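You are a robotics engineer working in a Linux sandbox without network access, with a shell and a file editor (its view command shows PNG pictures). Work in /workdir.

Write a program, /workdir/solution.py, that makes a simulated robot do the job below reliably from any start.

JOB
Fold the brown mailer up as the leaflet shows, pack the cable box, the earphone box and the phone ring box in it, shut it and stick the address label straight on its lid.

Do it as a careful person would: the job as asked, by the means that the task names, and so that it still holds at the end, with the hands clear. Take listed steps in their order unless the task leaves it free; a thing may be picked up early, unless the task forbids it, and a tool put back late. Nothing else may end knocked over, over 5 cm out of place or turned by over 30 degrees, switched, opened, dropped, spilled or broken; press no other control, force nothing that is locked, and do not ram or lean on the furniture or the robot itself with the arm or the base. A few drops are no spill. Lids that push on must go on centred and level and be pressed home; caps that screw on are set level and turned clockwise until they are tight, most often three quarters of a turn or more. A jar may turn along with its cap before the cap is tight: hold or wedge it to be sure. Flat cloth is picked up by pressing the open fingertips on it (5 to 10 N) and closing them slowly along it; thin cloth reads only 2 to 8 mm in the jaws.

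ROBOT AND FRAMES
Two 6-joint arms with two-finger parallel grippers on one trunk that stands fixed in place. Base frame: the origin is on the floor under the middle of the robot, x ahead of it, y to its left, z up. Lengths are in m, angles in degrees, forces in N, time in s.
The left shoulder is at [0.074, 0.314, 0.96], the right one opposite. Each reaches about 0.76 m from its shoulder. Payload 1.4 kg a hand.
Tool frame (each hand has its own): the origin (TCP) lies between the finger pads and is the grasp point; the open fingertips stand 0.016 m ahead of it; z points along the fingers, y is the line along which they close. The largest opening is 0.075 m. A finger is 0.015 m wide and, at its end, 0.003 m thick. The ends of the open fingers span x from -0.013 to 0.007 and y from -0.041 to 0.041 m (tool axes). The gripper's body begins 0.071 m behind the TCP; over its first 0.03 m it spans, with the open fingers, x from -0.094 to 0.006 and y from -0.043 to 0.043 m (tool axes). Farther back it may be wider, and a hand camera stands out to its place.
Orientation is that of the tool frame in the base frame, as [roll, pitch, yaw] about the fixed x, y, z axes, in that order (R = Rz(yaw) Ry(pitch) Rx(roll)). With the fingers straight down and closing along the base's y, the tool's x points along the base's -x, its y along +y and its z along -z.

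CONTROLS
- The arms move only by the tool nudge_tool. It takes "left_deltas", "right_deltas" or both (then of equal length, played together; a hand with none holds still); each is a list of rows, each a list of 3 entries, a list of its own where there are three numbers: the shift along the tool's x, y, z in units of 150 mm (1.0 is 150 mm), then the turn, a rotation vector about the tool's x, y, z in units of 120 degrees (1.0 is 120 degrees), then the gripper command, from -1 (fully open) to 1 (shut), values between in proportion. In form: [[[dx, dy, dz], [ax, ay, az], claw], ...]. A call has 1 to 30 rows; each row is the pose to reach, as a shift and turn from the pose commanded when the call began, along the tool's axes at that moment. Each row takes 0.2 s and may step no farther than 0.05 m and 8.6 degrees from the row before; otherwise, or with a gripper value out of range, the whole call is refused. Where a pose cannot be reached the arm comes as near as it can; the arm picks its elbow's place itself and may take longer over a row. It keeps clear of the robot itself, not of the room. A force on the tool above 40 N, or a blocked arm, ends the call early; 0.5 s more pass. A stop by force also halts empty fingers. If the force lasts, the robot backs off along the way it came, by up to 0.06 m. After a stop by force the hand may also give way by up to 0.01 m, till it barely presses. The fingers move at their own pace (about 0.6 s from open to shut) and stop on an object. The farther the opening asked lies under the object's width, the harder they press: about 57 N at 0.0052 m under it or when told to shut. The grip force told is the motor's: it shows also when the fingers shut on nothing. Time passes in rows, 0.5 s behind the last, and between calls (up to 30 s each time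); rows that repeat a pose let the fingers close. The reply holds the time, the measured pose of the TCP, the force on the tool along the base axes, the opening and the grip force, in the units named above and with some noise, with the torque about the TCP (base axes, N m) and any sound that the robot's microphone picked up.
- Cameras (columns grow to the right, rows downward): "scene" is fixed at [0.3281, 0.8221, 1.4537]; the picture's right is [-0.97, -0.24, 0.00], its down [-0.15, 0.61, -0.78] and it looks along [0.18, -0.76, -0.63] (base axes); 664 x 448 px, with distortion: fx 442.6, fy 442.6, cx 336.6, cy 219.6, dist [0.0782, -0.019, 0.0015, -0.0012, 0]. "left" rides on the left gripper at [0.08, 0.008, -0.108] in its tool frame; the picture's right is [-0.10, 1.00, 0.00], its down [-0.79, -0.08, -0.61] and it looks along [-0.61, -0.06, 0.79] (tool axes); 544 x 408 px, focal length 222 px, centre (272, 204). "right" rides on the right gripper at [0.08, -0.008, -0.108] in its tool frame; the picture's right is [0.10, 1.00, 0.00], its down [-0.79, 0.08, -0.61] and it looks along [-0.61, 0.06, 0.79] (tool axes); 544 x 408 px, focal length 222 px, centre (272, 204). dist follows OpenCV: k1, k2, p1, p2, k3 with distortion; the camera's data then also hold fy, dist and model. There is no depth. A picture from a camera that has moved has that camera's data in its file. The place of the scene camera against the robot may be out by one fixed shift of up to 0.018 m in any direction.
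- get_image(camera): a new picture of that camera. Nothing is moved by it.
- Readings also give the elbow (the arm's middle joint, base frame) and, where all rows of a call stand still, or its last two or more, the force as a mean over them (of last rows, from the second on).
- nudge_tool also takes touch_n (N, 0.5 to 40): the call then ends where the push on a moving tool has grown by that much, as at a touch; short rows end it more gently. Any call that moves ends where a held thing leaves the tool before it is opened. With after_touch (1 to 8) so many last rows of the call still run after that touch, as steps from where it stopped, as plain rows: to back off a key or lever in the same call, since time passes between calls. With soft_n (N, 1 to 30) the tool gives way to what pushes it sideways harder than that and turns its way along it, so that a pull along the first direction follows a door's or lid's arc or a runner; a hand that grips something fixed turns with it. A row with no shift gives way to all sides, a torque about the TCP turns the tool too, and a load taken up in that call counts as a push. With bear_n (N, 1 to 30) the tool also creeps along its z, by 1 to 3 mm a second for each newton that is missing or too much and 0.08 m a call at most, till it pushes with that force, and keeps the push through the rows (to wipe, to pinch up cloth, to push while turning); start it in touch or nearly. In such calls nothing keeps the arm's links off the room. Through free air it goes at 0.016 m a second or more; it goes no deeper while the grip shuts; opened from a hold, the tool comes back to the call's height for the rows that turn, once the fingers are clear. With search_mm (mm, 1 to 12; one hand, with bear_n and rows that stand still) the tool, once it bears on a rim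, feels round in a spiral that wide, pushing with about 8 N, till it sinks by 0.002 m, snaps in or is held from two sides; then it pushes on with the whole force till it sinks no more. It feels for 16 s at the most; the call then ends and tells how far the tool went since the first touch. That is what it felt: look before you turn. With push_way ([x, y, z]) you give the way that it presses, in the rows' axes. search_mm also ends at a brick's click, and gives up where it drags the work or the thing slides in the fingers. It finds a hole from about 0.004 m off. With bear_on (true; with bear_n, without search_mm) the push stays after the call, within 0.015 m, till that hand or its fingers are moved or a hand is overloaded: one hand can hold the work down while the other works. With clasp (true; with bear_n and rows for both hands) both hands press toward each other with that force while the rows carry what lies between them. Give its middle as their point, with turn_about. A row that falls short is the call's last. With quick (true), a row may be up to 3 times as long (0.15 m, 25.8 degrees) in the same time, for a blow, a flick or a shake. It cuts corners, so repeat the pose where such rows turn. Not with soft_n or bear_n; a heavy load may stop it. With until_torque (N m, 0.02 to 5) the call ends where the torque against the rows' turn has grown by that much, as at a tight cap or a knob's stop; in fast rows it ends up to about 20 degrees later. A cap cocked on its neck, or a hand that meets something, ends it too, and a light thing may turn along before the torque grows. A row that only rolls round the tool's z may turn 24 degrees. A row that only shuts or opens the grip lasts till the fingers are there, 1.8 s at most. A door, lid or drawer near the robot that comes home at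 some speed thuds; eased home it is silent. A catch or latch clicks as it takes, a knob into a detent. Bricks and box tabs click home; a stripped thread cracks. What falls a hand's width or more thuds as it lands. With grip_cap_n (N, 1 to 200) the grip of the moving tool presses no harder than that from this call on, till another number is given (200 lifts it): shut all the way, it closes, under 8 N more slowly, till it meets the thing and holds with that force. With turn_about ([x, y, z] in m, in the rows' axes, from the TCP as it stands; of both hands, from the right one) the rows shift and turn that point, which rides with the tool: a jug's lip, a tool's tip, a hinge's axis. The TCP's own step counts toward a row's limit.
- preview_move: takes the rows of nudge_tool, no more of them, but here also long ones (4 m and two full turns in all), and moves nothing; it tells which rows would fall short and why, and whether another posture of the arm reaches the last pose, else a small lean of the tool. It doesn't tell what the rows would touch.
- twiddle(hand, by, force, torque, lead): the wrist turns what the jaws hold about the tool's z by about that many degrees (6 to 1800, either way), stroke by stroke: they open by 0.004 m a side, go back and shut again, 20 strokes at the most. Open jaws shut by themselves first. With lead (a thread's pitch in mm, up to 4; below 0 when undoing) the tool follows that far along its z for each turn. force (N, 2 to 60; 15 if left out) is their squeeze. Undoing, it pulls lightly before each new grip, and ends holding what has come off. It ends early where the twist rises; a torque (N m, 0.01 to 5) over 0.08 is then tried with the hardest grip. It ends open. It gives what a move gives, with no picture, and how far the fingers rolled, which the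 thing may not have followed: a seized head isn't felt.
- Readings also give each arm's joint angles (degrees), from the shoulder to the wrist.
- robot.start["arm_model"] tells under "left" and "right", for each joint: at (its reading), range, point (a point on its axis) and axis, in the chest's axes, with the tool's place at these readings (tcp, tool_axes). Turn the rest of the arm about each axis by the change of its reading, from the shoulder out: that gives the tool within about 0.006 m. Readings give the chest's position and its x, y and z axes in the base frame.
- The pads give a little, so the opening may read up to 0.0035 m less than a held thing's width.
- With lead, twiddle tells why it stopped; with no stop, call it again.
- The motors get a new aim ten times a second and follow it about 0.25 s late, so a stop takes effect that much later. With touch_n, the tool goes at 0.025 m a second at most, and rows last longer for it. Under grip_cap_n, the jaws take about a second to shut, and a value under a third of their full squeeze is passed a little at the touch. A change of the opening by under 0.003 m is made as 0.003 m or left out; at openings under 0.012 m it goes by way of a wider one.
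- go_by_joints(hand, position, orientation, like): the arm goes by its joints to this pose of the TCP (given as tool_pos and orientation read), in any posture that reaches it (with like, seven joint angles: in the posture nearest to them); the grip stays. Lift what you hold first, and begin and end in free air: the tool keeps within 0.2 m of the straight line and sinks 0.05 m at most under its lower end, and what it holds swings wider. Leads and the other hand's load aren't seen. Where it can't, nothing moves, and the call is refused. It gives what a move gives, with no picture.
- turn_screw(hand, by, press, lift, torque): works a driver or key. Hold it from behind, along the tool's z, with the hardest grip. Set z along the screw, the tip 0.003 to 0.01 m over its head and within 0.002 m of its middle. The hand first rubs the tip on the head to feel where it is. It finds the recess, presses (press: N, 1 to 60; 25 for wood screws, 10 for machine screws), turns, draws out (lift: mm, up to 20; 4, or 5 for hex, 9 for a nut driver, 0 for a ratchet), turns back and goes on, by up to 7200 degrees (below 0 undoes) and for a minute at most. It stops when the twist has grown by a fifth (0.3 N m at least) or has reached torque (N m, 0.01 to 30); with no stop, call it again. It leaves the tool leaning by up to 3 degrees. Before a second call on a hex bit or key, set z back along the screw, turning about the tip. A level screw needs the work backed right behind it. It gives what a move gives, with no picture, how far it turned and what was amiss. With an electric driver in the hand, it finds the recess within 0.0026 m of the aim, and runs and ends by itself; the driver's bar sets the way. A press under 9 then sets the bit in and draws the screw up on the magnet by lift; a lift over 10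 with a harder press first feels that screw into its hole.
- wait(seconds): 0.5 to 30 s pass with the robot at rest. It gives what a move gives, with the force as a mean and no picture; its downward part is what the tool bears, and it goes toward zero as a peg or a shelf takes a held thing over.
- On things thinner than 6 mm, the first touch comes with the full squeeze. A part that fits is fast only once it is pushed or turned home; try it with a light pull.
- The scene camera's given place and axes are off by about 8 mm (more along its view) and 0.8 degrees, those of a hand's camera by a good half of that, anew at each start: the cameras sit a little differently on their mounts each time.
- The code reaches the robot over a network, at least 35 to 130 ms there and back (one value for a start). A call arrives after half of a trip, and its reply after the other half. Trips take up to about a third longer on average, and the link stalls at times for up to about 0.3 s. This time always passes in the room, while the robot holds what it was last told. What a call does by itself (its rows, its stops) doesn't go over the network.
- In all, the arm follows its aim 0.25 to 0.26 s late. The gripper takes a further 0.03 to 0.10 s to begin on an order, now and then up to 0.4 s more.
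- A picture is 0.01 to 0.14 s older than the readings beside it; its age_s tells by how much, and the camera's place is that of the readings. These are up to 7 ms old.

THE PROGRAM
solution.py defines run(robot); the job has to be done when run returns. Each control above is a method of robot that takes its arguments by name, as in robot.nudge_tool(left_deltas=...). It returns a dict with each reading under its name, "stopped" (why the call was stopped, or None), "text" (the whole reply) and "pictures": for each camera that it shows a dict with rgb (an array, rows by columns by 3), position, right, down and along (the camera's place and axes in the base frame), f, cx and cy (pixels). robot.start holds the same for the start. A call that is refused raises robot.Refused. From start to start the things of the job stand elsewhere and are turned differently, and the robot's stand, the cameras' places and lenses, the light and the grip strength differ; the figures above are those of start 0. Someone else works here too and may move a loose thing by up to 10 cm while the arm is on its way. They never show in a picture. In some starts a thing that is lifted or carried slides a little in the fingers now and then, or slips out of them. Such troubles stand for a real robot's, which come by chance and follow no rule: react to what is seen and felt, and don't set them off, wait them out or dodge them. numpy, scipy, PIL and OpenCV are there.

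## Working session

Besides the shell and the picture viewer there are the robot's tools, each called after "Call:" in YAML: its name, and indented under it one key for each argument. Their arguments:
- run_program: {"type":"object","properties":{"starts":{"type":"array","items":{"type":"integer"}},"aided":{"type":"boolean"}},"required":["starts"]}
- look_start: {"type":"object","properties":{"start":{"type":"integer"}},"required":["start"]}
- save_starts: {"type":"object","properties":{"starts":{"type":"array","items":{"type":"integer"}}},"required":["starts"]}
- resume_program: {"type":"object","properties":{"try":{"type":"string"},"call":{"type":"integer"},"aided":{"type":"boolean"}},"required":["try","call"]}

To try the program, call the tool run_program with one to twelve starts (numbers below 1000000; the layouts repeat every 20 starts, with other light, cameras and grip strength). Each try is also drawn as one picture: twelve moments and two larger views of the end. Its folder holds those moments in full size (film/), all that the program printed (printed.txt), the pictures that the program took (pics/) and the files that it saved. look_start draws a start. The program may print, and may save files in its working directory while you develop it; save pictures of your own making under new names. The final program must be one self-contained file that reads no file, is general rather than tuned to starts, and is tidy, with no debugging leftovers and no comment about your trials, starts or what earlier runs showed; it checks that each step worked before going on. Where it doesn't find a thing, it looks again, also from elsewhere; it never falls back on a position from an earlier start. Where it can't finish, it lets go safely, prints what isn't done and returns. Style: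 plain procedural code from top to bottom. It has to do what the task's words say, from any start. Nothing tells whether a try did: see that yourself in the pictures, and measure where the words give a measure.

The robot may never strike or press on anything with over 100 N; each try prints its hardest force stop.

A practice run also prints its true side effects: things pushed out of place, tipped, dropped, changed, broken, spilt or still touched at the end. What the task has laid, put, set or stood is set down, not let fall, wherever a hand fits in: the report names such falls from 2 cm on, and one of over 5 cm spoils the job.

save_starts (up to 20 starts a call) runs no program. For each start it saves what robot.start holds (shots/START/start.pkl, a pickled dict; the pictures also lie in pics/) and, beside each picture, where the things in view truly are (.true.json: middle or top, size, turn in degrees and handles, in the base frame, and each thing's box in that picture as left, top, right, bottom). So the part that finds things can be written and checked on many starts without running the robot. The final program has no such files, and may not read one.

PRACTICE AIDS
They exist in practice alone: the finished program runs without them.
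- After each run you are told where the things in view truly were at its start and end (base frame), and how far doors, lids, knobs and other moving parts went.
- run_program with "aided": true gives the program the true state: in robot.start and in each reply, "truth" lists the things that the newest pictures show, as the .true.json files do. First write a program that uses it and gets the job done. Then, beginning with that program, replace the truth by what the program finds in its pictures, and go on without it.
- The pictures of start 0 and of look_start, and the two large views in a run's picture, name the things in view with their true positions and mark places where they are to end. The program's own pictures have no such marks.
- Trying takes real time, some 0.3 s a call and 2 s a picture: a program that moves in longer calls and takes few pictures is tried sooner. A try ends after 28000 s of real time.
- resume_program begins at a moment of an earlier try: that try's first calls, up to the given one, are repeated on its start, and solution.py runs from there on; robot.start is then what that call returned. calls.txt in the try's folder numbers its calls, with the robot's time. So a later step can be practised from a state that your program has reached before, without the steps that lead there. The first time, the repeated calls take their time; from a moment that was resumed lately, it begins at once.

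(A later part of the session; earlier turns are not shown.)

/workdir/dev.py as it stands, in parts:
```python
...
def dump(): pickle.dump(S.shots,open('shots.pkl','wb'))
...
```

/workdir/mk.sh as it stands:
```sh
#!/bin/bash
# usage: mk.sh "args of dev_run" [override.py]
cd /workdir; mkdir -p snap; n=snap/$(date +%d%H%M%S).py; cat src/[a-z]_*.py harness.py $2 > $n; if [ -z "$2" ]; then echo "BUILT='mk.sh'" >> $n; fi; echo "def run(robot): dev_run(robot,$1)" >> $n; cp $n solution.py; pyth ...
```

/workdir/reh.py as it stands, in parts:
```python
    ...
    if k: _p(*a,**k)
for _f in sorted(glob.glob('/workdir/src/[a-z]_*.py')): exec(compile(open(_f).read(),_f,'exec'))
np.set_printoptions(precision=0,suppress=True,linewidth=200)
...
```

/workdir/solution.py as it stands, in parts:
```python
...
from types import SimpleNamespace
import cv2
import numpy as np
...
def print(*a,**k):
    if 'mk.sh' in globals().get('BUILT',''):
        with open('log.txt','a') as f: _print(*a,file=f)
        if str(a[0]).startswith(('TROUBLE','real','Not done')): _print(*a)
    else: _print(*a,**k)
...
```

```bash
cd /workdir; cat > build.py <<'E'
import ast,glob,io,re,sys,tokenize,textwrap
W=120
src=''.join(open(f).read() for f in sorted(glob.glob('/workdir/src/[a-z]_*.py')))
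class Clean(ast.NodeTransformer):
    def visit_Expr(self,n):
        v=n.value
        if isinstance(v,ast.Call) and getattr(v.func,'id','')=='dbg': return None
        if isinstance(v,ast.Constant) and isinstance(v.value,str) and v.value.startswith('#'): return ast.Expr(ast.Name(v.value))
        return n
tree=Clean().visit(ast.parse(src))
P=ast._Precedence
class U(ast._Unparser):
    def visit_Assign(self,n): self.set_precedence(P.TUPLE,n.value); super().visit_Assign(n)
    def visit_Return(self,n):
        if n.value: self.set_precedence(P.TUPLE,n.value)
        super().visit_Return(n)
    def visit_BoolOp(self,n):
        op=self.boolops[n.op.__class__.__name__]; pr=self.boolop_precedence[op]
        with self.require_parens(pr,n):
            for k,v in enumerate(n.values):
                if k: self.write(' %s '%op)
                self.set_precedence(P.NOT,v); self.traverse(v)
    def visit_Call(self,n):
        if len(n.args)==1 and not n.keywords and isinstance(n.args[0],ast.GeneratorExp):
            self.set_precedence(P.ATOM,n.func); self.traverse(n.func); self.traverse(n.args[0])
        else: super().visit_Call(n)
def breaks(text):
    """(position, depth, rank, position of the enclosing bracket) of the places where a line may be broken"""
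    out,stack,prev=[],[],None
    for t in tokenize.generate_tokens(io.StringIO(text).readline):
        if t.type in(tokenize.NEWLINE,tokenize.ENDMARKER): break
        s,c=t.string,t.start[1]; rank=None
        if prev is not None:
            spaced=text[c-1]==' ' and text[t.end[1]:t.end[1]+1]==' '
            if t.type==tokenize.NAME and s=='for': rank=0
            elif t.type==tokenize.NAME and s in('if','else'): rank=1.5
            elif prev.string==',' and text[c-1]==' ' and not(stack and stack[-1][1]): rank=1
            elif s in('or','and') and t.type==tokenize.NAME: rank=2+(s=='and')/2
            elif spaced and s in('+','-','|','&','%'): rank=3
            elif spaced and s in('*','@','/','<','>'): rank=4
        if rank is not None: out.append((c,len(stack),rank,stack[-1][0] if stack else -1))
        if t.type==tokenize.NAME and s in('for','lambda') and stack: stack[-1][1]=True
        if s in('in',':') and stack: stack[-1][1]=False
        if t.type==tokenize.OP and s in '([{': stack.append([c,False])
        elif t.type==tokenize.OP and s in ')]}': stack.pop()
        prev=t
    return out
def layout(text,indent):
    """cheapest way to break a line; continuation lines are aligned with their bracket, or hang after it"""
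    B=[b for b in breaks(text) if b[1]>0]; opens=sorted({b[3] for b in B}); best=[None]
    cands=sorted([(c,3*d+r,o,False) for c,d,r,o in B]+[(o+1,3*next(b[1] for b in B if b[3]==o)+5,o,True) for o in opens])
    from functools import lru_cache
    @lru_cache(None)
    def go(pos,col,cols):
        if col+len(text)-pos<=W: return 0,(' '*col+text[pos:],)
        found=(1e9,(' '*col+text[pos:],)); known=dict(cols)
        for c,cost,o,hang in cands:
            if c<=pos: continue
            piece=text[pos:c].rstrip()
            if col+len(piece)>W: break
            new={k:v for k,v in known.items() if any(x[0]>=c and x[2]==k for x in cands)}
            for k in opens:
                if pos<=k<c and any(x[0]>=c and x[2]==k for x in cands): new[k]=col+k-pos+1
            if hang: new[o]=col+4+4*(pos==0 and text.endswith(':'))
            nxt=new[o]+4*(new[o]==indent+4 and text.endswith(':'))
            more,rest=go(c,nxt,tuple(sorted(new.items())))
            total=more+14+cost+max(nxt-indent-30,0)/4+(W-col-len(piece))/40
            if total<found[0]: found=total,(' '*col+piece,)+rest
        return found
    return go(0,indent,())
def wrap(line):
    if len(line)<=W: return [line]
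    text=line.lstrip(); indent=len(line)-len(text)
    if text.startswith('#'): return textwrap.wrap(text[2:],W,initial_indent=' '*indent+'# ',subsequent_indent=' '*indent+'# ')
    if text.startswith('"""'):
        body=text[3:-3]; return textwrap.wrap('"""'+body,W,initial_indent=' '*indent,subsequent_indent=' '*indent)+[' '*indent+'"""']
    options=[layout(text,indent)]
    m=re.match(r'(return |(?:el)?if |for .+? in |[\w, \.\[\]\'\*\(\)]+? [+|]?= )(.*?)(:?)$',text)
    if m:
        c,l=layout('%s(%s)%s'%m.groups(),indent); options.append((c-1,l))
    cost,lines=min(options)
    if cost>=1e9: print('long:',text[:100])
    return list(lines)
out=[]; last=None
for n in tree.body:
    text=U().visit(ast.Module([n],[])) if n is tree.body[0] else U().visit(n)
    kind='head' if text.startswith('##') else 'note' if text.startswith('#') else 'def' if isinstance(n,(ast.FunctionDef,ast.ClassDef)) else 'import' if isinstance(n,(ast.Import,ast.ImportFrom)) else 'other'
    if kind=='head': text=('# ---- %s '%text[3:]).ljust(W,'-')
    gap=0 if last in(None,'note') else 2 if 'def' in(kind,last) or kind=='head' else 1 if last=='head' or kind=='note' or(last=='import' and kind!='import') or text=='import cv2' else 0
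    out+=['']*gap; inside=False
    for line in text.strip('\n').split('\n'):
        quotes=line.count('"""')
        out+=[line] if inside or quotes==1 else wrap(line)
        inside^=quotes==1
    last=kind
code='\n'.join(out)+'\n'
code=re.sub(r'(:\n)\n( +def )',r'\1\2',code)
class NoNotes(ast.NodeTransformer):
    def visit_Expr(self,n): return None if isinstance(n.value,ast.Name) or isinstance(n.value,ast.Constant) else n
assert ast.dump(NoNotes().visit(ast.parse(code)))==ast.dump(NoNotes().visit(tree)),'changed'
# blank line after a nested function
lines=code.split('\n'); ends={n.end_lineno for f in ast.parse(code).body for n in ast.walk(f) if isinstance(n,ast.FunctionDef) and n is not f}
code='\n'.join(l+'\n'*(i+1 in ends and bool(lines[i+1].strip())) for i,l in enumerate(lines))
open(sys.argv[1] if len(sys.argv)>1 else '/workdir/solution.py','w').write(code)
t=ast.parse(code); used={n.id for n in ast.walk(t) if isinstance(n,ast.Name) and isinstance(n.ctx,ast.Load)}
top={n.name for n in t.body if hasattr(n,'name')}|{x.id for n in t.body if isinstance(n,ast.Assign) for x in ast.walk(n) if isinstance(x,ast.Name) and isinstance(x.ctx,ast.Store)}|{(a.asname or a.name) for n in t.body if isinstance(n,(ast.Import,ast.ImportFrom)) for a in n.names}
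print('unused',top-used-{'run'},'lines',code.count('\n'),'longest',max(map(len,code.split('\n'))))
import builtins
for f in t.body:
    if isinstance(f,ast.FunctionDef):
        N=[n for n in ast.walk(f) if isinstance(n,ast.Name)]; stored={n.id for n in N if not isinstance(n.ctx,ast.Load)}|{n.arg for n in ast.walk(f) if isinstance(n,ast.arg)}|{n.name for n in ast.walk(f) if isinstance(n,(ast.FunctionDef,ast.ExceptHandler)) and n is not f and n.name}; loaded={n.id for n in N if isinstance(n.ctx,ast.Load)}
        if stored-loaded-{'_'}: print(f.name,'unused',stored-loaded-{'_'})
        if loaded-stored-top-set(dir(builtins)): print(f.name,'UNDEFINED',loaded-stored-top-set(dir(builtins)))
E
python3 build.py final.py; sed -n '1,60p' final.py; sed -n '/^def fit(/,/^def adopt/p' final.py; sed -n '/^def fold_ear(/,/^def fold_ears/p;/^ITEMS/,/^def ready/p;/^STEPS/,/^def back_away/p' final.py
```

```text
unused set() lines 2147 longest 120
"""Fold the brown mailer, pack three boxes in it, shut it and stick the address label on its lid.

Lengths are in mm, angles in degrees and forces in N. Hand poses are given in a work frame that stands on
the table under the thing in hand. For the mailer its X points right and its Y to the back wall.
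"""
import itertools
import re
from types import SimpleNamespace

import cv2
import numpy as np
from scipy.ndimage import gaussian_filter1d, map_coordinates
from scipy.optimize import least_squares
from scipy.spatial.transform import Rotation

X, Y, Z = np.eye(3)
HANDS = 'left', 'right'
SIDE = {'left': -1, 'right': 1}
OTHER = {'left': 'right', 'right': 'left'}
TABLE_TOP = 750.0

# Everything that is known about the robot and the scene.
S = SimpleNamespace()


class Trouble(Exception):
    """A step did not work."""


# ---- Arms ------------------------------------------------------------------------------------------------------------

JOINT_AXES = np.array([Z, Y, Y, Y, -Z, X])
JOINT_POINTS = np.array([(60, 0, 919), (80, 0, 960), (80, 0, 1224), (325, 0, 1284), (399, 0, 1284), (434, 0, 1284.0)])
JOINT_ZERO = np.array([0, 0, 90, 0, 90, 0.0])
JOINT_LOW = np.array([-148, -88, 2, -88, 2, -118.0])
JOINT_HIGH = np.array([173, 118, 175, 88, 178, 118.0])

# N mm per radian.
JOINT_STIFFNESS = np.array([80, 80, 80, 10, 10, 10.0]) * 1000
DOWN = np.diag([-1.0, 1, -1])

# Points of the hand: between the fingertips and between the pads.
TIP = np.array([0, 0, 16.0])
PAD = np.array([0, 0, 4.0])


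def unit(v):
    return v / (np.linalg.norm(v, axis=-1, keepdims=True) + 1e-12)


def rot(axis, degrees):
    """Rotation matrix for a turn about a unit axis."""
    x, y, z = axis
    k = np.array([[0, -z, y], [z, 0, -x], [-y, x, 0.0]])
    t = np.radians(degrees)
    return np.eye(3) + np.sin(t) * k + (1 - np.cos(t)) * k @ k


def arm(h, q):
    """Pose of the tool at joint angles q, with each joint's place, axis and link orientation."""
def fit(views, masks, shape, place, start, covariance, reaches, inner=False):
    """Adjust a shape's parameters, and any camera errors behind them, until its edges lie on those of the pictures.

    place(x) gives the bodies' frames and the views' camera poses. The result also counts the pieces of outline
    that were found and missed, and weighs the evidence of all edges.
    """
    x, prior = start.copy(), np.linalg.inv(covariance)
    free = np.flatnonzero(np.diag(covariance) > 1e-05)

    def edges(R, t):
        return shape.pieces @ R[shape.owners].transpose(0, 2, 1) + t[shape.owners, None]

    for reach in reaches:
        R, t, poses = place(x)
        ends, planes = edges(R, t), moved_planes(shape.planes, R, t)
        clues = [edge_clues(view, pose, planes, ends, mask, reach, inner and reach < 12)
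                 for view, pose, mask in zip(views, poses, masks)]

        def across(x):
            R, t, poses = place(x)
            middles = edges(R, t).mean(1)
            return np.concatenate([(project(view.picture, pose, middles[c.seen]) * c.normal).sum(1)
                                   for view, pose, c in zip(views, poses, clues)])

        here = across(x)
        slopes = np.zeros((len(here), len(x)))
        for k in free:
            slopes[:, k] = (across(x + 0.05 * np.eye(len(x))[k]) - here) / 0.05
        offsets, weights, outline, noise = [np.concatenate([getattr(c, name) for c in clues])
                                            for name in ('offsets', 'weights', 'outline', 'noise')]
        spread = np.minimum((slopes @ covariance * slopes).sum(1), (reach / 2) ** 2)
        change = np.zeros(len(x))
        for cooling in 0.55 ** np.arange(9):
            variance = noise ** 2 + cooling * spread
            likely = weights * np.exp(-0.5 * (offsets - (slopes @ change)[:, None]) ** 2 / variance[:, None])
            share = likely / (likely.sum(1, keepdims=True) + 0.03)
            trust = 0.5 / variance
            information = slopes.T @ (slopes * (trust * share.sum(1))[:, None]) + prior
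            change = np.linalg.solve(information, slopes.T @ (trust * (share * offsets).sum(1)) + prior @ (start - x))
        x = x + change
    found = share.sum(1) > 0.5
    evidence = ((np.log((likely.sum(1) + 0.03) / 0.1) * np.where(outline, 1, 0.5)).sum()
                - (x - start) @ prior @ (x - start))
    evidence += 0.15 * sum(covered_area(view, pose, planes, mask) for view, pose, mask in zip(views, poses, masks))
    return SimpleNamespace(x=x, covariance=np.linalg.inv(information), found=(outline & found).sum(),
                           missed=(outline & ~found).sum(), evidence=evidence)


CAMERAS = 'left', 'right', 'scene'

# How far each camera error may stray between two looks; the joints have some play.
PLAY = np.diag(np.r_[[0.25] * 12, [0.3] * 3, [0.02] * 3] ** 2)


def fit_thing(views, mask_of, shape, frames, start, doubt, reaches=(14, 8, 5), inner=False):
    """Fit a thing's parameters together with the cameras' errors; frames(parameters) places its bodies."""
    n = len(start)
    covariance = np.zeros((n + 18, n + 18))
    covariance[:n, :n] = np.diag(np.square(doubt))
    covariance[n:, n:] = S.doubt + PLAY

    def errors(x):
        return dict(zip(CAMERAS, x[n:].reshape(3, 6)))

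    def place(x):
        return *frames(x[:n]), [camera_pose(view, errors(x)) for view in views]

    result = fit(views, [mask_of(view) for view in views], shape, place, np.r_[start, S.usual], covariance, reaches,
                 inner)
    result.errors, result.doubt, result.x = errors(result.x), result.covariance[n:, n:], result.x[:n]
    result.good = result.found >= 6 and result.missed < 0.3 * result.found
    return result


def adopt(result):
def fold_ear(h, end):
    s = SIDE[h]
    name = '%s %s ear' % (h, end)
    sweep = EAR_SWEEPS[end]
    spot = 114 * s, 75 if end == 'back' else -81

    def R(a):
        heading, pitch, lean = [np.interp(a, sweep[:, 0], column) for column in sweep.T[1:]]
        return hand(-heading * s, pitch, lean * s)

    def ear(a, push, away=0):
        return touch(h, name, spot, {name: a}, R(a), push, away=away)

    go(h, aim(h, on(name, *spot) + [85 * s, 0, 70], R(S.fold[name]), 0), step=25)
    look()
    angle = S.fold[name]
    start = ear(angle, 0, 12)
    go(h, offset(start, 35 * Z), start, step=25)
    angles = [*np.linspace(angle + 10, 166, 12)] + [130, 100, 80, 100, 120, 135, 150, 166] * (end == 'front')
    go(h, *[ear(a, np.interp(a, (90, 160), (2, 4))) for a in angles], step=12)
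    rest(10)
    go(h, *[ear(a, 0) for a in (130, 100, 75)], step=15)
    p, R = where(h)
    go(h, aim(h, p + [45 * s, -15, 70], R))
    look({name: 100, 'back': 80}, {name: angle}, {name: angle, 'back': S.fold['back']}, {name: 60})


def fold_ears(h):
ITEMS = {'cable box': (blue_mask, (80, 40, 16), False, 0, (-38, 8), 34), 'earphone box': (white_mask, (
    62, 42, 17), True, 7, (23, 28), 42), 'phone ring box': (orange_mask, (50, 40, 16), True, 3, (23, -11), 24)}


def ready_box():
STEPS = [(calibrate,), (survey,), (square_up,), (lift_flap,), (push_flap,), (fold_back,), (fold_front,),
         (press_walls,), *[(step, h) for h in HANDS for step in (fold_ears, crease_side, roll_side)], (ready_box,),
         *[(pack, name) for name in ITEMS], (ready_lid,), (fold_flap,), (fold_wing, 'right'), (fold_wing, 'left'),
         (shut_lid,), (stick_label,)]


def begin(robot):
    vars(S).update(robot=robot, reading=robot.start, aims={}, clicked=False, grips={}, locked={}, load=None,
                   way_back={}, labelled=False, tried=set(), stirred={}, worked=set(), guesses=[], flat_place=None,
                   box_place=None, fold=dict.fromkeys(FOLDS, 0), mounts={}, wood={}, obstacles={})
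    S.errors = {camera: np.zeros(6) for camera in CAMERAS}
    S.usual = np.zeros(18)
    S.doubt = np.diag(np.r_[[1.2] * 12, [8] * 3, [0.7] * 3] ** 2)
    work_at(0, 0, 0)
    for h in HANDS:
        stand_still(h)


def back_away(h):
```

```bash
cd /workdir; sed -i 's/(c,3\*d+r,o,False)/(c,7*d+r,o,False)/; s/(o+1,3\*next(b\[1\] for b in B if b\[3\]==o)+5,o,True)/(o+1,7*next(b[1] for b in B if b[3]==o)+6,o,True)/' build.py; python3 build.py; sed -n '/^ITEMS/,/^def ready/p' solution.py; python3 -c "import solution"; cp solution.py snap/final_a.py; grep -n "dbg\|truth\|open(" solution.py
```

```text
unused set() lines 2148 longest 120
ITEMS = {'cable box': (blue_mask, (80, 40, 16), False, 0, (-38, 8), 34), 'earphone box': (white_mask, (
    62, 42, 17), True, 7, (23, 28), 42), 'phone ring box': (orange_mask, (50, 40, 16), True, 3, (23, -11), 24)}


def ready_box():
```

Call:
run_program:
  starts: [100,101,103,104,105,106,108,110,114,115,117,118]
  aided: false

```text
start 100: the program ran to its end; ended at 827 s after 862 calls; force stops 0; side effects: none; picture: runs/102_start100/film.png
truly, at the start (base frame, m): brown mailer middle [0.441, 0.009, 0.751], turned -123.0 degrees; cable box middle [0.463, 0.318, 0.762], turned 149.0 degrees; brown mailer inside top [0.445, 0.007, 0.753], turned -123.0 degrees; earphone box middle [0.507, 0.383, 0.762], turned 141.0 degrees; phone ring box middle [0.55, 0.448, 0.762], turned 152.0 degrees; address label middle [0.511, -0.315, 0.825], turned -90.0 degrees; brown mailer right front ear middle [0.317, -0.038, 0.751], turned to -0.0 degrees (shut 90.0, open 0.0); brown mailer right outer wall middle [0.378, -0.09, 0.751], turned to -0.0 degrees (shut 90.0, open 0.0); brown mailer right wall top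 middle [0.36, -0.117, 0.751], turned to -0.0 degrees (shut 90.0, open 0.0); brown mailer right inner wall middle [0.343, -0.143, 0.751], turned to 0.0 degrees (shut 90.0, open 0.0); brown mailer front wall middle [0.374, 0.052, 0.751], turned to 0.0 degrees (shut 90.0, open 0.0); brown mailer right back ear middle [0.45, -0.124, 0.751], turned to 0.0 degrees (shut 90.0, open 0.0); brown mailer back wall middle [0.509, -0.035, 0.751], turned to -0.0 degrees (shut 90.0, open 0.0); brown mailer left front ear middle [0.433, 0.142, 0.751], turned to -0.0 degrees (shut 90.0, open 0.0); brown mailer left outer wall middle [0.505, 0.108, 0.751], turned to -0.0 degrees (shut 90.0, open 0.0); brown mailer right lid wing middle [0.522, -0.16, 0.751], turned to 0.0 degrees (shut 90.0, open 0.0)
truly, at the end (base frame, m): address label middle [0.417, 0.036, 0.809], turned -106.0 degrees; brown mailer left wall top middle [0.438, 0.132, 0.81], turned to 81.5 degrees (shut 90.0, open 0.0); brown mailer left outer wall middle [0.439, 0.135, 0.781], turned to 89.6 degrees (shut 90.0, open 0.0); brown mailer left inner wall middle [0.437, 0.128, 0.782], turned to 97.7 degrees (shut 90.0, open 0.0); brown mailer left lid wing middle [0.436, 0.119, 0.787], turned to 103.3 degrees (shut 90.0, open 0.0); picking tray middle [0.508, 0.384, 0.757], turned 146.0 degrees; brown mailer front wall middle [0.366, 0.063, 0.78], turned to 89.3 degrees (shut 90.0, open 0.0); label feeder middle [0.555, -0.316, 0.787], turned -90.0 degrees; brown mailer lid middle [0.416, 0.049, 0.807], turned to 91.5 degrees (shut 90.0, open 0.0); brown mailer right wall top middle [0.393, -0.033, 0.809], turned to 92.4 degrees (shut 90.0, open 0.0); brown mailer right outer wall middle [0.392, -0.036, 0.781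], turned to 89.5 degrees (shut 90.0, open 0.0); brown mailer right inner wall middle [0.394, -0.029, 0.781], turned to 86.8 degrees (shut 90.0, open 0.0); brown mailer back wall middle [0.465, 0.036, 0.781], turned to 91.2 degrees (shut 90.0, open 0.0); left drawer of the table middle [0.498, 0.31, 0.655], slid to 0.0 (shut 0.0, open 0.31); right drawer of the table middle [0.498, -0.29, 0.655], slid to 0.0 (shut 0.0, open 0.31)
truly, parts that move: brown mailer right front ear turns from 90 (shut) to 0 (open) degrees: -0 at the start, -1.5 to 170.5 on the way, 89.4 at the end; brown mailer right outer wall turns from 90 (shut) to 0 (open) degrees: -0 at the start, -0 to 90.7 on the way, 89.5 at the end; brown mailer right wall top turns from 90 (shut) to 0 (open) degrees: -0 at the start, -0 to 98.9 on the way, 92.4 at the end; brown mailer right inner wall turns from 90 (shut) to 0 (open) degrees: 0 at the start, 0 to 102.6 on the way, 86.8 at the end; brown mailer front wall turns from 90 (shut) to 0 (open) degrees: 0 at the start, 0 to 96.9 on the way, 89.3 at the end; brown mailer right back ear turns from 90 (shut) to 0 (open) degrees: 0 at the start, -78 to 172 on the way, 89.4 at the end; brown mailer back wall turns from 90 (shut) to 0 (open) degrees: -0 at the start, -0 to 162.3 on the way, 91.2 at the end; brown mailer left front ear turns from 90 (shut) to 0 (open) degrees: -0 at the start, -0 to 172 on the way, 89.6 at the end
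The mailer is folded, packed, shut and labelled.

start 101: the program ran to its end; ended at 869 s after 868 calls; force stops 0; side effects: none; picture: runs/102_start101/film.png
truly, at the start (base frame, m): brown mailer middle [0.418, 0.043, 0.751], turned -58.0 degrees; cable box middle [0.438, 0.452, 0.762], turned -22.0 degrees; brown mailer inside top [0.422, 0.045, 0.753], turned -58.0 degrees; earphone box middle [0.406, 0.381, 0.762], turned -30.0 degrees; phone ring box middle [0.373, 0.31, 0.762], turned -19.0 degrees; address label middle [0.454, -0.355, 0.825], turned -88.0 degrees; brown mailer front wall middle [0.35, 0.0, 0.751], turned to 0.0 degrees (shut 90.0, open 0.0); brown mailer left inner wall middle [0.323, 0.197, 0.751], turned to -0.0 degrees (shut 90.0, open 0.0); picking tray middle [0.406, 0.381, 0.757], turned -25.0 degrees; brown mailer left wall top middle [0.339, 0.17, 0.751], turned to -0.0 degrees (shut 90.0, open 0.0); brown mailer left front ear middle [0.294, 0.092, 0.751], turned to -0.0 degrees (shut 90.0, open 0.0); brown mailer right front ear middle [0.408, -0.09, 0.751], turned to -0.0 degrees (shut 90.0, open 0.0); brown mailer left back ear middle [0.429, 0.176, 0.751], turned to 0.0 degrees (shut 90.0, open 0.0); brown mailer left outer wall middle [0.356, 0.143, 0.751], turned to -0.0 degrees (shut 90.0, open 0.0); brown mailer left lid wing middle [0.502, 0.21, 0.751], turned to 0.0 degrees (shut 90.0, open 0.0); brown mailer right outer wall middle [0.48, -0.057, 0.751], turned to -0.0 degrees (shut 90.0, open 0.0)
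truly, at the end (base frame, m): address label middle [0.405, 0.024, 0.809], turned -92.0 degrees; picking tray middle [0.406, 0.382, 0.757], turned -25.0 degrees; brown mailer left wall top middle [0.405, 0.124, 0.81], turned to 84.0 degrees (shut 90.0, open 0.0); label feeder middle [0.498, -0.354, 0.787], turned -88.0 degrees; brown mailer left outer wall middle [0.405, 0.127, 0.781], turned to 89.5 degrees (shut 90.0, open 0.0); brown mailer left inner wall middle [0.405, 0.12, 0.782], turned to 95.2 degrees (shut 90.0, open 0.0); brown mailer left lid wing middle [0.405, 0.111, 0.787], turned to 103.3 degrees (shut 90.0, open 0.0); brown mailer right wall top middle [0.399, -0.046, 0.81], turned to 89.3 degrees (shut 90.0, open 0.0); brown mailer right outer wall middle [0.399, -0.05, 0.781], turned to 89.5 degrees (shut 90.0, open 0.0); brown mailer front wall middle [0.35, 0.041, 0.78], turned to 89.3 degrees (shut 90.0, open 0.0); brown mailer tuck flap middle [0.353, 0.041, 0.779], turned to 88.0 degrees (shut 90.0, open 0.0); brown mailer lid middle [0.402, 0.039, 0.807], turned to 91.5 degrees (shut 90.0, open 0.0); brown mailer right inner wall middle [0.399, -0.042, 0.781], turned to 90.0 degrees (shut 90.0, open 0.0); brown mailer back wall middle [0.453, 0.037, 0.781], turned to 91.2 degrees (shut 90.0, open 0.0)
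truly, parts that move: brown mailer front wall turns from 90 (shut) to 0 (open) degrees: 0 at the start, 0 to 97 on the way, 89.3 at the end; brown mailer left inner wall turns from 90 (shut) to 0 (open) degrees: -0 at the start, -0 to 110.6 on the way, 95.2 at the end; brown mailer left wall top turns from 90 (shut) to 0 (open) degrees: -0 at the start, -0.2 to 90.9 on the way, 84 at the end; brown mailer left front ear turns from 90 (shut) to 0 (open) degrees: -0 at the start, -0 to 172 on the way, 89.4 at the end; brown mailer right front ear turns from 90 (shut) to 0 (open) degrees: -0 at the start, -1.4 to 169.9 on the way, 89.4 at the end; brown mailer left back ear turns from 90 (shut) to 0 (open) degrees: 0 at the start, -44.5 to 172 on the way, 89.4 at the end; brown mailer left outer wall turns from 90 (shut) to 0 (open) degrees: -0 at the start, -4.4 to 90.5 on the way, 89.5 at the end; brown mailer left lid wing turns from 90 (shut) to 0 (open) degrees: 0 at the start, 0 to 172 on the way, 103.3 at the end
The mailer is folded, packed, shut and labelled.

start 103: the program ran to its end; ended at 920 s after 951 calls; force stops 0; side effects: none; picture: runs/102_start103/film.png
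truly, at the start (base frame, m): brown mailer middle [0.43, -0.072, 0.751], turned -104.0 degrees; cable box middle [0.527, 0.238, 0.762], turned -113.0 degrees; brown mailer inside top [0.434, -0.073, 0.753], turned -104.0 degrees; earphone box middle [0.457, 0.272, 0.762], turned -121.0 degrees; phone ring box middle [0.387, 0.306, 0.762], turned -110.0 degrees; address label middle [0.512, -0.431, 0.825], turned -89.0 degrees; brown mailer right front ear middle [0.328, -0.158, 0.751], turned to -0.0 degrees (shut 90.0, open 0.0); brown mailer front wall middle [0.352, -0.053, 0.751], turned to 0.0 degrees (shut 90.0, open 0.0); brown mailer right outer wall middle [0.402, -0.186, 0.751], turned to -0.0 degrees (shut 90.0, open 0.0); brown mailer right wall top middle [0.395, -0.217, 0.751], turned to -0.0 degrees (shut 90.0, open 0.0); brown mailer right inner wall middle [0.387, -0.248, 0.751], turned to -0.0 degrees (shut 90.0, open 0.0); brown mailer right back ear middle [0.482, -0.195, 0.751], turned to 0.0 degrees (shut 90.0, open 0.0); brown mailer left front ear middle [0.378, 0.051, 0.751], turned to -0.0 degrees (shut 90.0, open 0.0); brown mailer back wall middle [0.508, -0.091, 0.751], turned to -0.0 degrees (shut 90.0, open 0.0); brown mailer left outer wall middle [0.458, 0.043, 0.751], turned to -0.0 degrees (shut 90.0, open 0.0); brown mailer left wall top middle [0.465, 0.074, 0.751], turned to -0.0 degrees (shut 90.0, open 0.0)
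truly, at the end (base frame, m): address label middle [0.405, 0.012, 0.809], turned -104.0 degrees; picking tray middle [0.46, 0.277, 0.757], turned -116.0 degrees; brown mailer left wall top middle [0.421, 0.112, 0.81], turned to 88.9 degrees (shut 90.0, open 0.0); brown mailer left outer wall middle [0.422, 0.115, 0.781], turned to 89.5 degrees (shut 90.0, open 0.0); brown mailer right wall top middle [0.387, -0.055, 0.809], turned to 90.5 degrees (shut 90.0, open 0.0); brown mailer left inner wall middle [0.42, 0.108, 0.781], turned to 90.4 degrees (shut 90.0, open 0.0); brown mailer left lid wing middle [0.42, 0.099, 0.787], turned to 103.3 degrees (shut 90.0, open 0.0); brown mailer right outer wall middle [0.387, -0.058, 0.781], turned to 89.5 degrees (shut 90.0, open 0.0); brown mailer right inner wall middle [0.388, -0.051, 0.781], turned to 88.8 degrees (shut 90.0, open 0.0); label feeder middle [0.556, -0.43, 0.787], turned -89.0 degrees; brown mailer front wall middle [0.353, 0.039, 0.78], turned to 89.3 degrees (shut 90.0, open 0.0); brown mailer lid middle [0.405, 0.028, 0.807], turned to 91.5 degrees (shut 90.0, open 0.0); right drawer of the table middle [0.498, -0.39, 0.655], slid to 0.0 (shut 0.0, open 0.31); brown mailer back wall middle [0.454, 0.018, 0.781], turned to 91.2 degrees (shut 90.0, open 0.0); left drawer of the table middle [0.498, 0.21, 0.655], slid to 0.0 (shut 0.0, open 0.31)
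truly, parts that move: brown mailer right front ear turns from 90 (shut) to 0 (open) degrees: -0 at the start, -1.4 to 171 on the way, 89.5 at the end; brown mailer front wall turns from 90 (shut) to 0 (open) degrees: 0 at the start, -1.6 to 97.2 on the way, 89.3 at the end; brown mailer right outer wall turns from 90 (shut) to 0 (open) degrees: -0 at the start, -0 to 90.6 on the way, 89.5 at the end; brown mailer right wall top turns from 90 (shut) to 0 (open) degrees: -0 at the start, -0.1 to 98.9 on the way, 90.5 at the end; brown mailer right inner wall turns from 90 (shut) to 0 (open) degrees: -0 at the start, -0.1 to 110.1 on the way, 88.8 at the end; brown mailer right back ear turns from 90 (shut) to 0 (open) degrees: 0 at the start, -77 to 172 on the way, 89.4 at the end; brown mailer left front ear turns from 90 (shut) to 0 (open) degrees: -0 at the start, -0 to 171.3 on the way, 89.4 at the end; brown mailer back wall turns from 90 (shut) to 0 (open) degrees: -0 at the start, -0 to 162 on the way, 91.2 at the end
fold_wing, try 1: the mailer was not seen clearly.
The mailer is folded, packed, shut and labelled.

start 104: the program ran to its end; ended at 912 s after 899 calls; force stops 0; side effects: none; picture: runs/102_start104/film.png
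truly, at the start (base frame, m): brown mailer middle [0.274, -0.079, 0.751], turned -81.0 degrees; cable box middle [0.29, 0.231, 0.762], turned 160.0 degrees; brown mailer inside top [0.278, -0.079, 0.753], turned -81.0 degrees; earphone box middle [0.321, 0.303, 0.762], turned 152.0 degrees; phone ring box middle [0.352, 0.375, 0.762], turned 163.0 degrees; address label middle [0.361, -0.415, 0.825], turned -90.0 degrees; brown mailer back wall middle [0.353, -0.067, 0.751], turned to -0.0 degrees (shut 90.0, open 0.0); brown mailer right outer wall middle [0.292, -0.196, 0.751], turned to -0.0 degrees (shut 90.0, open 0.0); brown mailer right back ear middle [0.369, -0.173, 0.751], turned to 0.0 degrees (shut 90.0, open 0.0); brown mailer right wall top middle [0.297, -0.227, 0.751], turned to -0.0 degrees (shut 90.0, open 0.0); brown mailer front wall middle [0.195, -0.092, 0.751], turned to 0.0 degrees (shut 90.0, open 0.0); brown mailer right front ear middle [0.213, -0.198, 0.751], turned to -0.0 degrees (shut 90.0, open 0.0); brown mailer right inner wall middle [0.302, -0.259, 0.751], turned to -0.0 degrees (shut 90.0, open 0.0); brown mailer right lid wing middle [0.447, -0.151, 0.751], turned to 0.0 degrees (shut 90.0, open 0.0); brown mailer lid middle [0.431, -0.054, 0.751], turned to -0.0 degrees (shut 90.0, open 0.0); brown mailer left inner wall middle [0.245, 0.1, 0.751], turned to -0.0 degrees (shut 90.0, open 0.0)
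truly, at the end (base frame, m): brown mailer middle [0.406, 0.037, 0.751], turned -93.0 degrees; address label middle [0.41, 0.023, 0.809], turned -91.0 degrees; picking tray middle [0.32, 0.305, 0.757], turned 156.0 degrees; label feeder middle [0.405, -0.415, 0.787], turned -90.0 degrees; brown mailer left wall top middle [0.411, 0.122, 0.81], turned to 85.5 degrees (shut 90.0, open 0.0); brown mailer left outer wall middle [0.411, 0.126, 0.781], turned to 89.5 degrees (shut 90.0, open 0.0); brown mailer left inner wall middle [0.41, 0.119, 0.782], turned to 93.8 degrees (shut 90.0, open 0.0); brown mailer left lid wing middle [0.411, 0.109, 0.787], turned to 103.3 degrees (shut 90.0, open 0.0); brown mailer right wall top middle [0.401, -0.048, 0.81], turned to 90.3 degrees (shut 90.0, open 0.0); brown mailer right outer wall middle [0.401, -0.051, 0.781], turned to 89.5 degrees (shut 90.0, open 0.0); brown mailer right inner wall middle [0.402, -0.044, 0.781], turned to 89.0 degrees (shut 90.0, open 0.0); brown mailer front wall middle [0.354, 0.04, 0.78], turned to 89.3 degrees (shut 90.0, open 0.0); brown mailer lid middle [0.406, 0.037, 0.807], turned to 91.5 degrees (shut 90.0, open 0.0); brown mailer back wall middle [0.457, 0.035, 0.781], turned to 91.2 degrees (shut 90.0, open 0.0)
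truly, parts that move: brown mailer back wall turns from 90 (shut) to 0 (open) degrees: -0 at the start, -0 to 161.9 on the way, 91.2 at the end; brown mailer right outer wall turns from 90 (shut) to 0 (open) degrees: -0 at the start, -0.1 to 90.5 on the way, 89.5 at the end; brown mailer right back ear turns from 90 (shut) to 0 (open) degrees: 0 at the start, -76.6 to 172 on the way, 89.5 at the end; brown mailer right wall top turns from 90 (shut) to 0 (open) degrees: -0 at the start, -0 to 98.7 on the way, 90.3 at the end; brown mailer front wall turns from 90 (shut) to 0 (open) degrees: 0 at the start, -1.1 to 97.6 on the way, 89.3 at the end; brown mailer right front ear turns from 90 (shut) to 0 (open) degrees: -0 at the start, -1.4 to 172 on the way, 89.4 at the end; brown mailer right inner wall turns from 90 (shut) to 0 (open) degrees: -0 at the start, -0 to 108.4 on the way, 89 at the end; brown mailer right lid wing turns from 90 (shut) to 0 (open) degrees: 0 at the start, -6 to 172 on the way, 103.2 at the end
pack, try 1: the phone ring box slipped out.
The mailer is folded, packed, shut and labelled.

start 105: the program ran to its end; ended at 894 s after 931 calls; force stops 0; side effects: none; picture: runs/102_start105/film.png
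truly, at the start (base frame, m): brown mailer middle [0.36, -0.032, 0.751], turned -121.0 degrees; cable box middle [0.485, 0.415, 0.762], turned -43.0 degrees; brown mailer inside top [0.364, -0.034, 0.753], turned -121.0 degrees; earphone box middle [0.429, 0.361, 0.762], turned -51.0 degrees; phone ring box middle [0.373, 0.306, 0.762], turned -40.0 degrees; address label middle [0.408, -0.407, 0.825], turned -89.0 degrees; brown mailer right front ear middle [0.237, -0.082, 0.751], turned to -0.0 degrees (shut 90.0, open 0.0); brown mailer front wall middle [0.292, 0.01, 0.751], turned to 0.0 degrees (shut 90.0, open 0.0); brown mailer right outer wall middle [0.299, -0.132, 0.751], turned to -0.0 degrees (shut 90.0, open 0.0); brown mailer right wall top middle [0.283, -0.16, 0.751], turned to -0.0 degrees (shut 90.0, open 0.0); brown mailer right inner wall middle [0.266, -0.187, 0.751], turned to -0.0 degrees (shut 90.0, open 0.0); brown mailer right back ear middle [0.372, -0.165, 0.751], turned to 0.0 degrees (shut 90.0, open 0.0); brown mailer left front ear middle [0.349, 0.101, 0.751], turned to -0.0 degrees (shut 90.0, open 0.0); brown mailer back wall middle [0.429, -0.074, 0.751], turned to -0.0 degrees (shut 90.0, open 0.0); brown mailer left outer wall middle [0.422, 0.069, 0.751], turned to -0.0 degrees (shut 90.0, open 0.0); brown mailer left wall top middle [0.438, 0.096, 0.751], turned to -0.0 degrees (shut 90.0, open 0.0)
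truly, at the end (base frame, m): address label middle [0.409, 0.003, 0.809], turned -105.0 degrees; picking tray middle [0.429, 0.361, 0.757], turned -46.0 degrees; label feeder middle [0.452, -0.406, 0.787], turned -89.0 degrees; brown mailer left wall top middle [0.432, 0.101, 0.81], turned to 84.0 degrees (shut 90.0, open 0.0); brown mailer left outer wall middle [0.433, 0.104, 0.781], turned to 89.5 degrees (shut 90.0, open 0.0); brown mailer right wall top middle [0.391, -0.065, 0.81], turned to 90.0 degrees (shut 90.0, open 0.0); brown mailer left inner wall middle [0.431, 0.097, 0.782], turned to 95.3 degrees (shut 90.0, open 0.0); brown mailer left lid wing middle [0.43, 0.088, 0.787], turned to 103.3 degrees (shut 90.0, open 0.0); brown mailer right outer wall middle [0.39, -0.068, 0.781], turned to 89.5 degrees (shut 90.0, open 0.0); brown mailer right inner wall middle [0.392, -0.061, 0.781], turned to 89.3 degrees (shut 90.0, open 0.0); brown mailer front wall middle [0.361, 0.031, 0.78], turned to 89.3 degrees (shut 90.0, open 0.0); brown mailer lid middle [0.412, 0.018, 0.807], turned to 91.5 degrees (shut 90.0, open 0.0); brown mailer back wall middle [0.461, 0.006, 0.781], turned to 91.2 degrees (shut 90.0, open 0.0)
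truly, parts that move: brown mailer right front ear turns from 90 (shut) to 0 (open) degrees: -0 at the start, -1.4 to 171.3 on the way, 89.5 at the end; brown mailer front wall turns from 90 (shut) to 0 (open) degrees: 0 at the start, -0.1 to 97.4 on the way, 89.3 at the end; brown mailer right outer wall turns from 90 (shut) to 0 (open) degrees: -0 at the start, -0 to 90.7 on the way, 89.5 at the end; brown mailer right wall top turns from 90 (shut) to 0 (open) degrees: -0 at the start, -0 to 98.9 on the way, 90 at the end; brown mailer right inner wall turns from 90 (shut) to 0 (open) degrees: -0 at the start, -0 to 110.5 on the way, 89.3 at the end; brown mailer right back ear turns from 90 (shut) to 0 (open) degrees: 0 at the start, -77.4 to 170.3 on the way, 89.4 at the end; brown mailer left front ear turns from 90 (shut) to 0 (open) degrees: -0 at the start, -0 to 172 on the way, 89.4 at the end; brown mailer back wall turns from 90 (shut) to 0 (open) degrees: -0 at the start, -0 to 162.2 on the way, 91.2 at the end
The mailer is folded, packed, shut and labelled.

start 106: the program ran to its end; ended at 883 s after 871 calls; force stops 0; side effects: none; picture: runs/102_start106/film.png
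truly, at the start (base frame, m): brown mailer middle [0.303, 0.051, 0.751], turned -109.0 degrees; cable box middle [0.338, 0.469, 0.762], turned 7.0 degrees; brown mailer inside top [0.306, 0.05, 0.753], turned -109.0 degrees; earphone box middle [0.343, 0.391, 0.762], turned -1.0 degrees; phone ring box middle [0.349, 0.313, 0.762], turned 10.0 degrees; address label middle [0.361, -0.315, 0.825], turned -90.0 degrees; label feeder middle [0.405, -0.315, 0.787], turned -90.0 degrees; brown mailer left inner wall middle [0.363, 0.222, 0.751], turned to -0.0 degrees (shut 90.0, open 0.0); brown mailer left wall top middle [0.353, 0.192, 0.751], turned to -0.0 degrees (shut 90.0, open 0.0); brown mailer left front ear middle [0.264, 0.179, 0.751], turned to -0.0 degrees (shut 90.0, open 0.0); brown mailer left outer wall middle [0.342, 0.162, 0.751], turned to -0.0 degrees (shut 90.0, open 0.0); picking tray middle [0.343, 0.391, 0.757], turned 4.0 degrees; brown mailer left back ear middle [0.413, 0.126, 0.751], turned to 0.0 degrees (shut 90.0, open 0.0); brown mailer front wall middle [0.227, 0.078, 0.751], turned to 0.0 degrees (shut 90.0, open 0.0); brown mailer back wall middle [0.379, 0.024, 0.751], turned to -0.0 degrees (shut 90.0, open 0.0); brown mailer left lid wing middle [0.486, 0.09, 0.751], turned to 0.0 degrees (shut 90.0, open 0.0)
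truly, at the end (base frame, m): address label middle [0.415, 0.038, 0.809], turned -90.0 degrees; label feeder middle [0.405, -0.315, 0.787], turned -90.0 degrees; picking tray middle [0.343, 0.391, 0.757], turned 4.0 degrees; brown mailer left wall top middle [0.419, 0.137, 0.81], turned to 87.9 degrees (shut 90.0, open 0.0); brown mailer left outer wall middle [0.419, 0.14, 0.781], turned to 89.5 degrees (shut 90.0, open 0.0); brown mailer left inner wall middle [0.418, 0.133, 0.782], turned to 91.4 degrees (shut 90.0, open 0.0); brown mailer left lid wing middle [0.419, 0.124, 0.787], turned to 103.3 degrees (shut 90.0, open 0.0); brown mailer front wall middle [0.36, 0.056, 0.78], turned to 89.3 degrees (shut 90.0, open 0.0); brown mailer tuck flap middle [0.363, 0.056, 0.779], turned to 88.0 degrees (shut 90.0, open 0.0); brown mailer lid middle [0.412, 0.052, 0.807], turned to 91.5 degrees (shut 90.0, open 0.0); brown mailer right wall top middle [0.405, -0.033, 0.81], turned to 90.4 degrees (shut 90.0, open 0.0); brown mailer right outer wall middle [0.404, -0.036, 0.781], turned to 89.5 degrees (shut 90.0, open 0.0); brown mailer back wall middle [0.462, 0.048, 0.781], turned to 91.2 degrees (shut 90.0, open 0.0); brown mailer right inner wall middle [0.405, -0.029, 0.781], turned to 88.9 degrees (shut 90.0, open 0.0); square parcel middle [0.666, 0.355, 0.77], turned -96.0 degrees
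truly, parts that move: brown mailer left inner wall turns from 90 (shut) to 0 (open) degrees: -0 at the start, -0 to 105.4 on the way, 91.4 at the end; brown mailer left wall top turns from 90 (shut) to 0 (open) degrees: -0 at the start, -0.1 to 93.1 on the way, 87.9 at the end; brown mailer left front ear turns from 90 (shut) to 0 (open) degrees: -0 at the start, -0 to 172 on the way, 89.4 at the end; brown mailer left outer wall turns from 90 (shut) to 0 (open) degrees: -0 at the start, -2.4 to 90.8 on the way, 89.5 at the end; brown mailer left back ear turns from 90 (shut) to 0 (open) degrees: 0 at the start, -44.5 to 172 on the way, 89.4 at the end; brown mailer front wall turns from 90 (shut) to 0 (open) degrees: 0 at the start, -2.3 to 97.7 on the way, 89.3 at the end; brown mailer back wall turns from 90 (shut) to 0 (open) degrees: -0 at the start, -0 to 162.2 on the way, 91.2 at the end; brown mailer left lid wing turns from 90 (shut) to 0 (open) degrees: 0 at the start, 0 to 172 on the way, 103.3 at the end
The mailer is folded, packed, shut and labelled.

start 108: the program ran to its end; ended at 792 s after 856 calls; force stops 0; side effects: none; picture: runs/102_start108/film.png
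truly, at the start (base frame, m): brown mailer middle [0.29, 0.091, 0.751], turned -91.0 degrees; cable box middle [0.415, 0.383, 0.762], turned 149.0 degrees; brown mailer inside top [0.294, 0.091, 0.753], turned -91.0 degrees; earphone box middle [0.458, 0.447, 0.762], turned 141.0 degrees; phone ring box middle [0.502, 0.512, 0.762], turned 152.0 degrees; address label middle [0.411, -0.265, 0.825], turned -90.0 degrees; brown mailer right outer wall middle [0.288, -0.027, 0.751], turned to -0.0 degrees (shut 90.0, open 0.0); brown mailer right front ear middle [0.21, -0.016, 0.751], turned to -0.0 degrees (shut 90.0, open 0.0); brown mailer right wall top middle [0.288, -0.059, 0.751], turned to -0.0 degrees (shut 90.0, open 0.0); brown mailer front wall middle [0.21, 0.092, 0.751], turned to -0.0 degrees (shut 90.0, open 0.0); brown mailer right back ear middle [0.368, -0.018, 0.751], turned to 0.0 degrees (shut 90.0, open 0.0); brown mailer right inner wall middle [0.288, -0.091, 0.751], turned to -0.0 degrees (shut 90.0, open 0.0); brown mailer left inner wall middle [0.292, 0.272, 0.751], turned to -0.0 degrees (shut 90.0, open 0.0); brown mailer back wall middle [0.371, 0.09, 0.751], turned to -0.0 degrees (shut 90.0, open 0.0); picking tray middle [0.458, 0.447, 0.757], turned 146.0 degrees; brown mailer left wall top middle [0.292, 0.241, 0.751], turned to -0.0 degrees (shut 90.0, open 0.0)
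truly, at the end (base frame, m): address label middle [0.42, 0.031, 0.81], turned -94.0 degrees; brown mailer left wall top middle [0.424, 0.132, 0.81], turned to 85.8 degrees (shut 90.0, open 0.0); label feeder middle [0.455, -0.265, 0.787], turned -90.0 degrees; brown mailer left outer wall middle [0.424, 0.135, 0.781], turned to 89.5 degrees (shut 90.0, open 0.0); brown mailer left inner wall middle [0.424, 0.128, 0.782], turned to 93.5 degrees (shut 90.0, open 0.0); brown mailer left lid wing middle [0.424, 0.119, 0.787], turned to 103.3 degrees (shut 90.0, open 0.0); picking tray middle [0.458, 0.447, 0.757], turned 146.0 degrees; brown mailer front wall middle [0.365, 0.051, 0.78], turned to 89.3 degrees (shut 90.0, open 0.0); brown mailer lid middle [0.417, 0.047, 0.807], turned to 91.5 degrees (shut 90.0, open 0.0); left drawer of the table middle [0.398, 0.36, 0.655], slid to 0.0 (shut 0.0, open 0.31); brown mailer right wall top middle [0.409, -0.038, 0.81], turned to 88.9 degrees (shut 90.0, open 0.0); brown mailer back wall middle [0.467, 0.042, 0.781], turned to 91.2 degrees (shut 90.0, open 0.0); brown mailer right outer wall middle [0.409, -0.041, 0.781], turned to 89.5 degrees (shut 90.0, open 0.0); brown mailer right inner wall middle [0.409, -0.034, 0.781], turned to 90.4 degrees (shut 90.0, open 0.0)
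truly, parts that move: brown mailer right outer wall turns from 90 (shut) to 0 (open) degrees: -0 at the start, -0.2 to 90.7 on the way, 89.5 at the end; brown mailer right front ear turns from 90 (shut) to 0 (open) degrees: -0 at the start, -1.4 to 169.2 on the way, 89.4 at the end; brown mailer right wall top turns from 90 (shut) to 0 (open) degrees: -0 at the start, -0 to 98.4 on the way, 88.9 at the end; brown mailer front wall turns from 90 (shut) to 0 (open) degrees: -0 at the start, -1.1 to 97.9 on the way, 89.3 at the end; brown mailer right back ear turns from 90 (shut) to 0 (open) degrees: 0 at the start, -77.8 to 167.8 on the way, 89.4 at the end; brown mailer right inner wall turns from 90 (shut) to 0 (open) degrees: -0 at the start, -0 to 108.9 on the way, 90.4 at the end; brown mailer left inner wall turns from 90 (shut) to 0 (open) degrees: -0 at the start, -0 to 110.2 on the way, 93.5 at the end; brown mailer back wall turns from 90 (shut) to 0 (open) degrees: -0 at the start, -0 to 162.3 on the way, 91.2 at the end
The mailer is folded, packed, shut and labelled.

start 110: the program ran to its end; ended at 845 s after 884 calls; force stops 0; side effects: none; picture: runs/102_start110/film.png
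truly, at the start (base frame, m): brown mailer middle [0.42, -0.037, 0.751], turned -96.0 degrees; cable box middle [0.519, 0.364, 0.762], turned 41.0 degrees; brown mailer inside top [0.424, -0.037, 0.753], turned -96.0 degrees; earphone box middle [0.568, 0.303, 0.762], turned 33.0 degrees; phone ring box middle [0.616, 0.242, 0.762], turned 44.0 degrees; address label middle [0.511, -0.415, 0.825], turned -90.0 degrees; label feeder middle [0.555, -0.415, 0.787], turned -90.0 degrees; brown mailer right inner wall middle [0.4, -0.217, 0.751], turned to -0.0 degrees (shut 90.0, open 0.0); brown mailer right wall top middle [0.404, -0.185, 0.751], turned to -0.0 degrees (shut 90.0, open 0.0); brown mailer right front ear middle [0.33, -0.135, 0.751], turned to -0.0 degrees (shut 90.0, open 0.0); brown mailer right outer wall middle [0.407, -0.153, 0.751], turned to -0.0 degrees (shut 90.0, open 0.0); right drawer of the table middle [0.498, -0.39, 0.655], slid to 0.0 (shut 0.0, open 0.31); brown mailer right back ear middle [0.487, -0.152, 0.751], turned to 0.0 degrees (shut 90.0, open 0.0); picking tray middle [0.568, 0.303, 0.757], turned 38.0 degrees; brown mailer left inner wall middle [0.44, 0.144, 0.751], turned to -0.0 degrees (shut 90.0, open 0.0)
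truly, at the end (base frame, m): brown mailer middle [0.408, 0.025, 0.751], turned -105.0 degrees; address label middle [0.407, 0.011, 0.809], turned -106.0 degrees; brown mailer left wall top middle [0.43, 0.108, 0.81], turned to 82.5 degrees (shut 90.0, open 0.0); brown mailer left outer wall middle [0.431, 0.111, 0.781], turned to 89.6 degrees (shut 90.0, open 0.0); brown mailer left inner wall middle [0.429, 0.104, 0.782], turned to 96.7 degrees (shut 90.0, open 0.0); brown mailer right wall top middle [0.387, -0.057, 0.809], turned to 91.5 degrees (shut 90.0, open 0.0); brown mailer left lid wing middle [0.428, 0.095, 0.787], turned to 103.3 degrees (shut 90.0, open 0.0); brown mailer right outer wall middle [0.386, -0.06, 0.781], turned to 89.5 degrees (shut 90.0, open 0.0); label feeder middle [0.555, -0.415, 0.787], turned -90.0 degrees; brown mailer right inner wall middle [0.388, -0.053, 0.781], turned to 87.8 degrees (shut 90.0, open 0.0); brown mailer front wall middle [0.358, 0.038, 0.78], turned to 89.3 degrees (shut 90.0, open 0.0); brown mailer lid middle [0.409, 0.025, 0.807], turned to 91.5 degrees (shut 90.0, open 0.0); picking tray middle [0.568, 0.303, 0.757], turned 38.0 degrees; right drawer of the table middle [0.498, -0.39, 0.655], slid to 0.0 (shut 0.0, open 0.31); brown mailer back wall middle [0.458, 0.012, 0.781], turned to 91.2 degrees (shut 90.0, open 0.0); left drawer of the table middle [0.498, 0.21, 0.655], slid to 0.0 (shut 0.0, open 0.31)
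truly, parts that move: brown mailer right inner wall turns from 90 (shut) to 0 (open) degrees: -0 at the start, -0 to 110.2 on the way, 87.8 at the end; brown mailer right wall top turns from 90 (shut) to 0 (open) degrees: -0 at the start, -0 to 98.5 on the way, 91.5 at the end; brown mailer right front ear turns from 90 (shut) to 0 (open) degrees: -0 at the start, -1.4 to 169.4 on the way, 89.4 at the end; brown mailer right outer wall turns from 90 (shut) to 0 (open) degrees: -0 at the start, -0 to 90.6 on the way, 89.5 at the end; right drawer of the table slides from 0 (shut) to 310 (open) mm: 0 at the start, 0 to 0 on the way, 0 at the end; brown mailer right back ear turns from 90 (shut) to 0 (open) degrees: 0 at the start, -77.8 to 172 on the way, 89.5 at the end; brown mailer left inner wall turns from 90 (shut) to 0 (open) degrees: -0 at the start, -0 to 103.2 on the way, 96.7 at the end; brown mailer left front ear turns from 90 (shut) to 0 (open) degrees: -0 at the start, -0 to 171.7 on the way, 89.5 at the end
The mailer is folded, packed, shut and labelled.

start 114: the program ran to its end; ended at 889 s after 888 calls; force stops 0; side effects: none; picture: runs/102_start114/film.png
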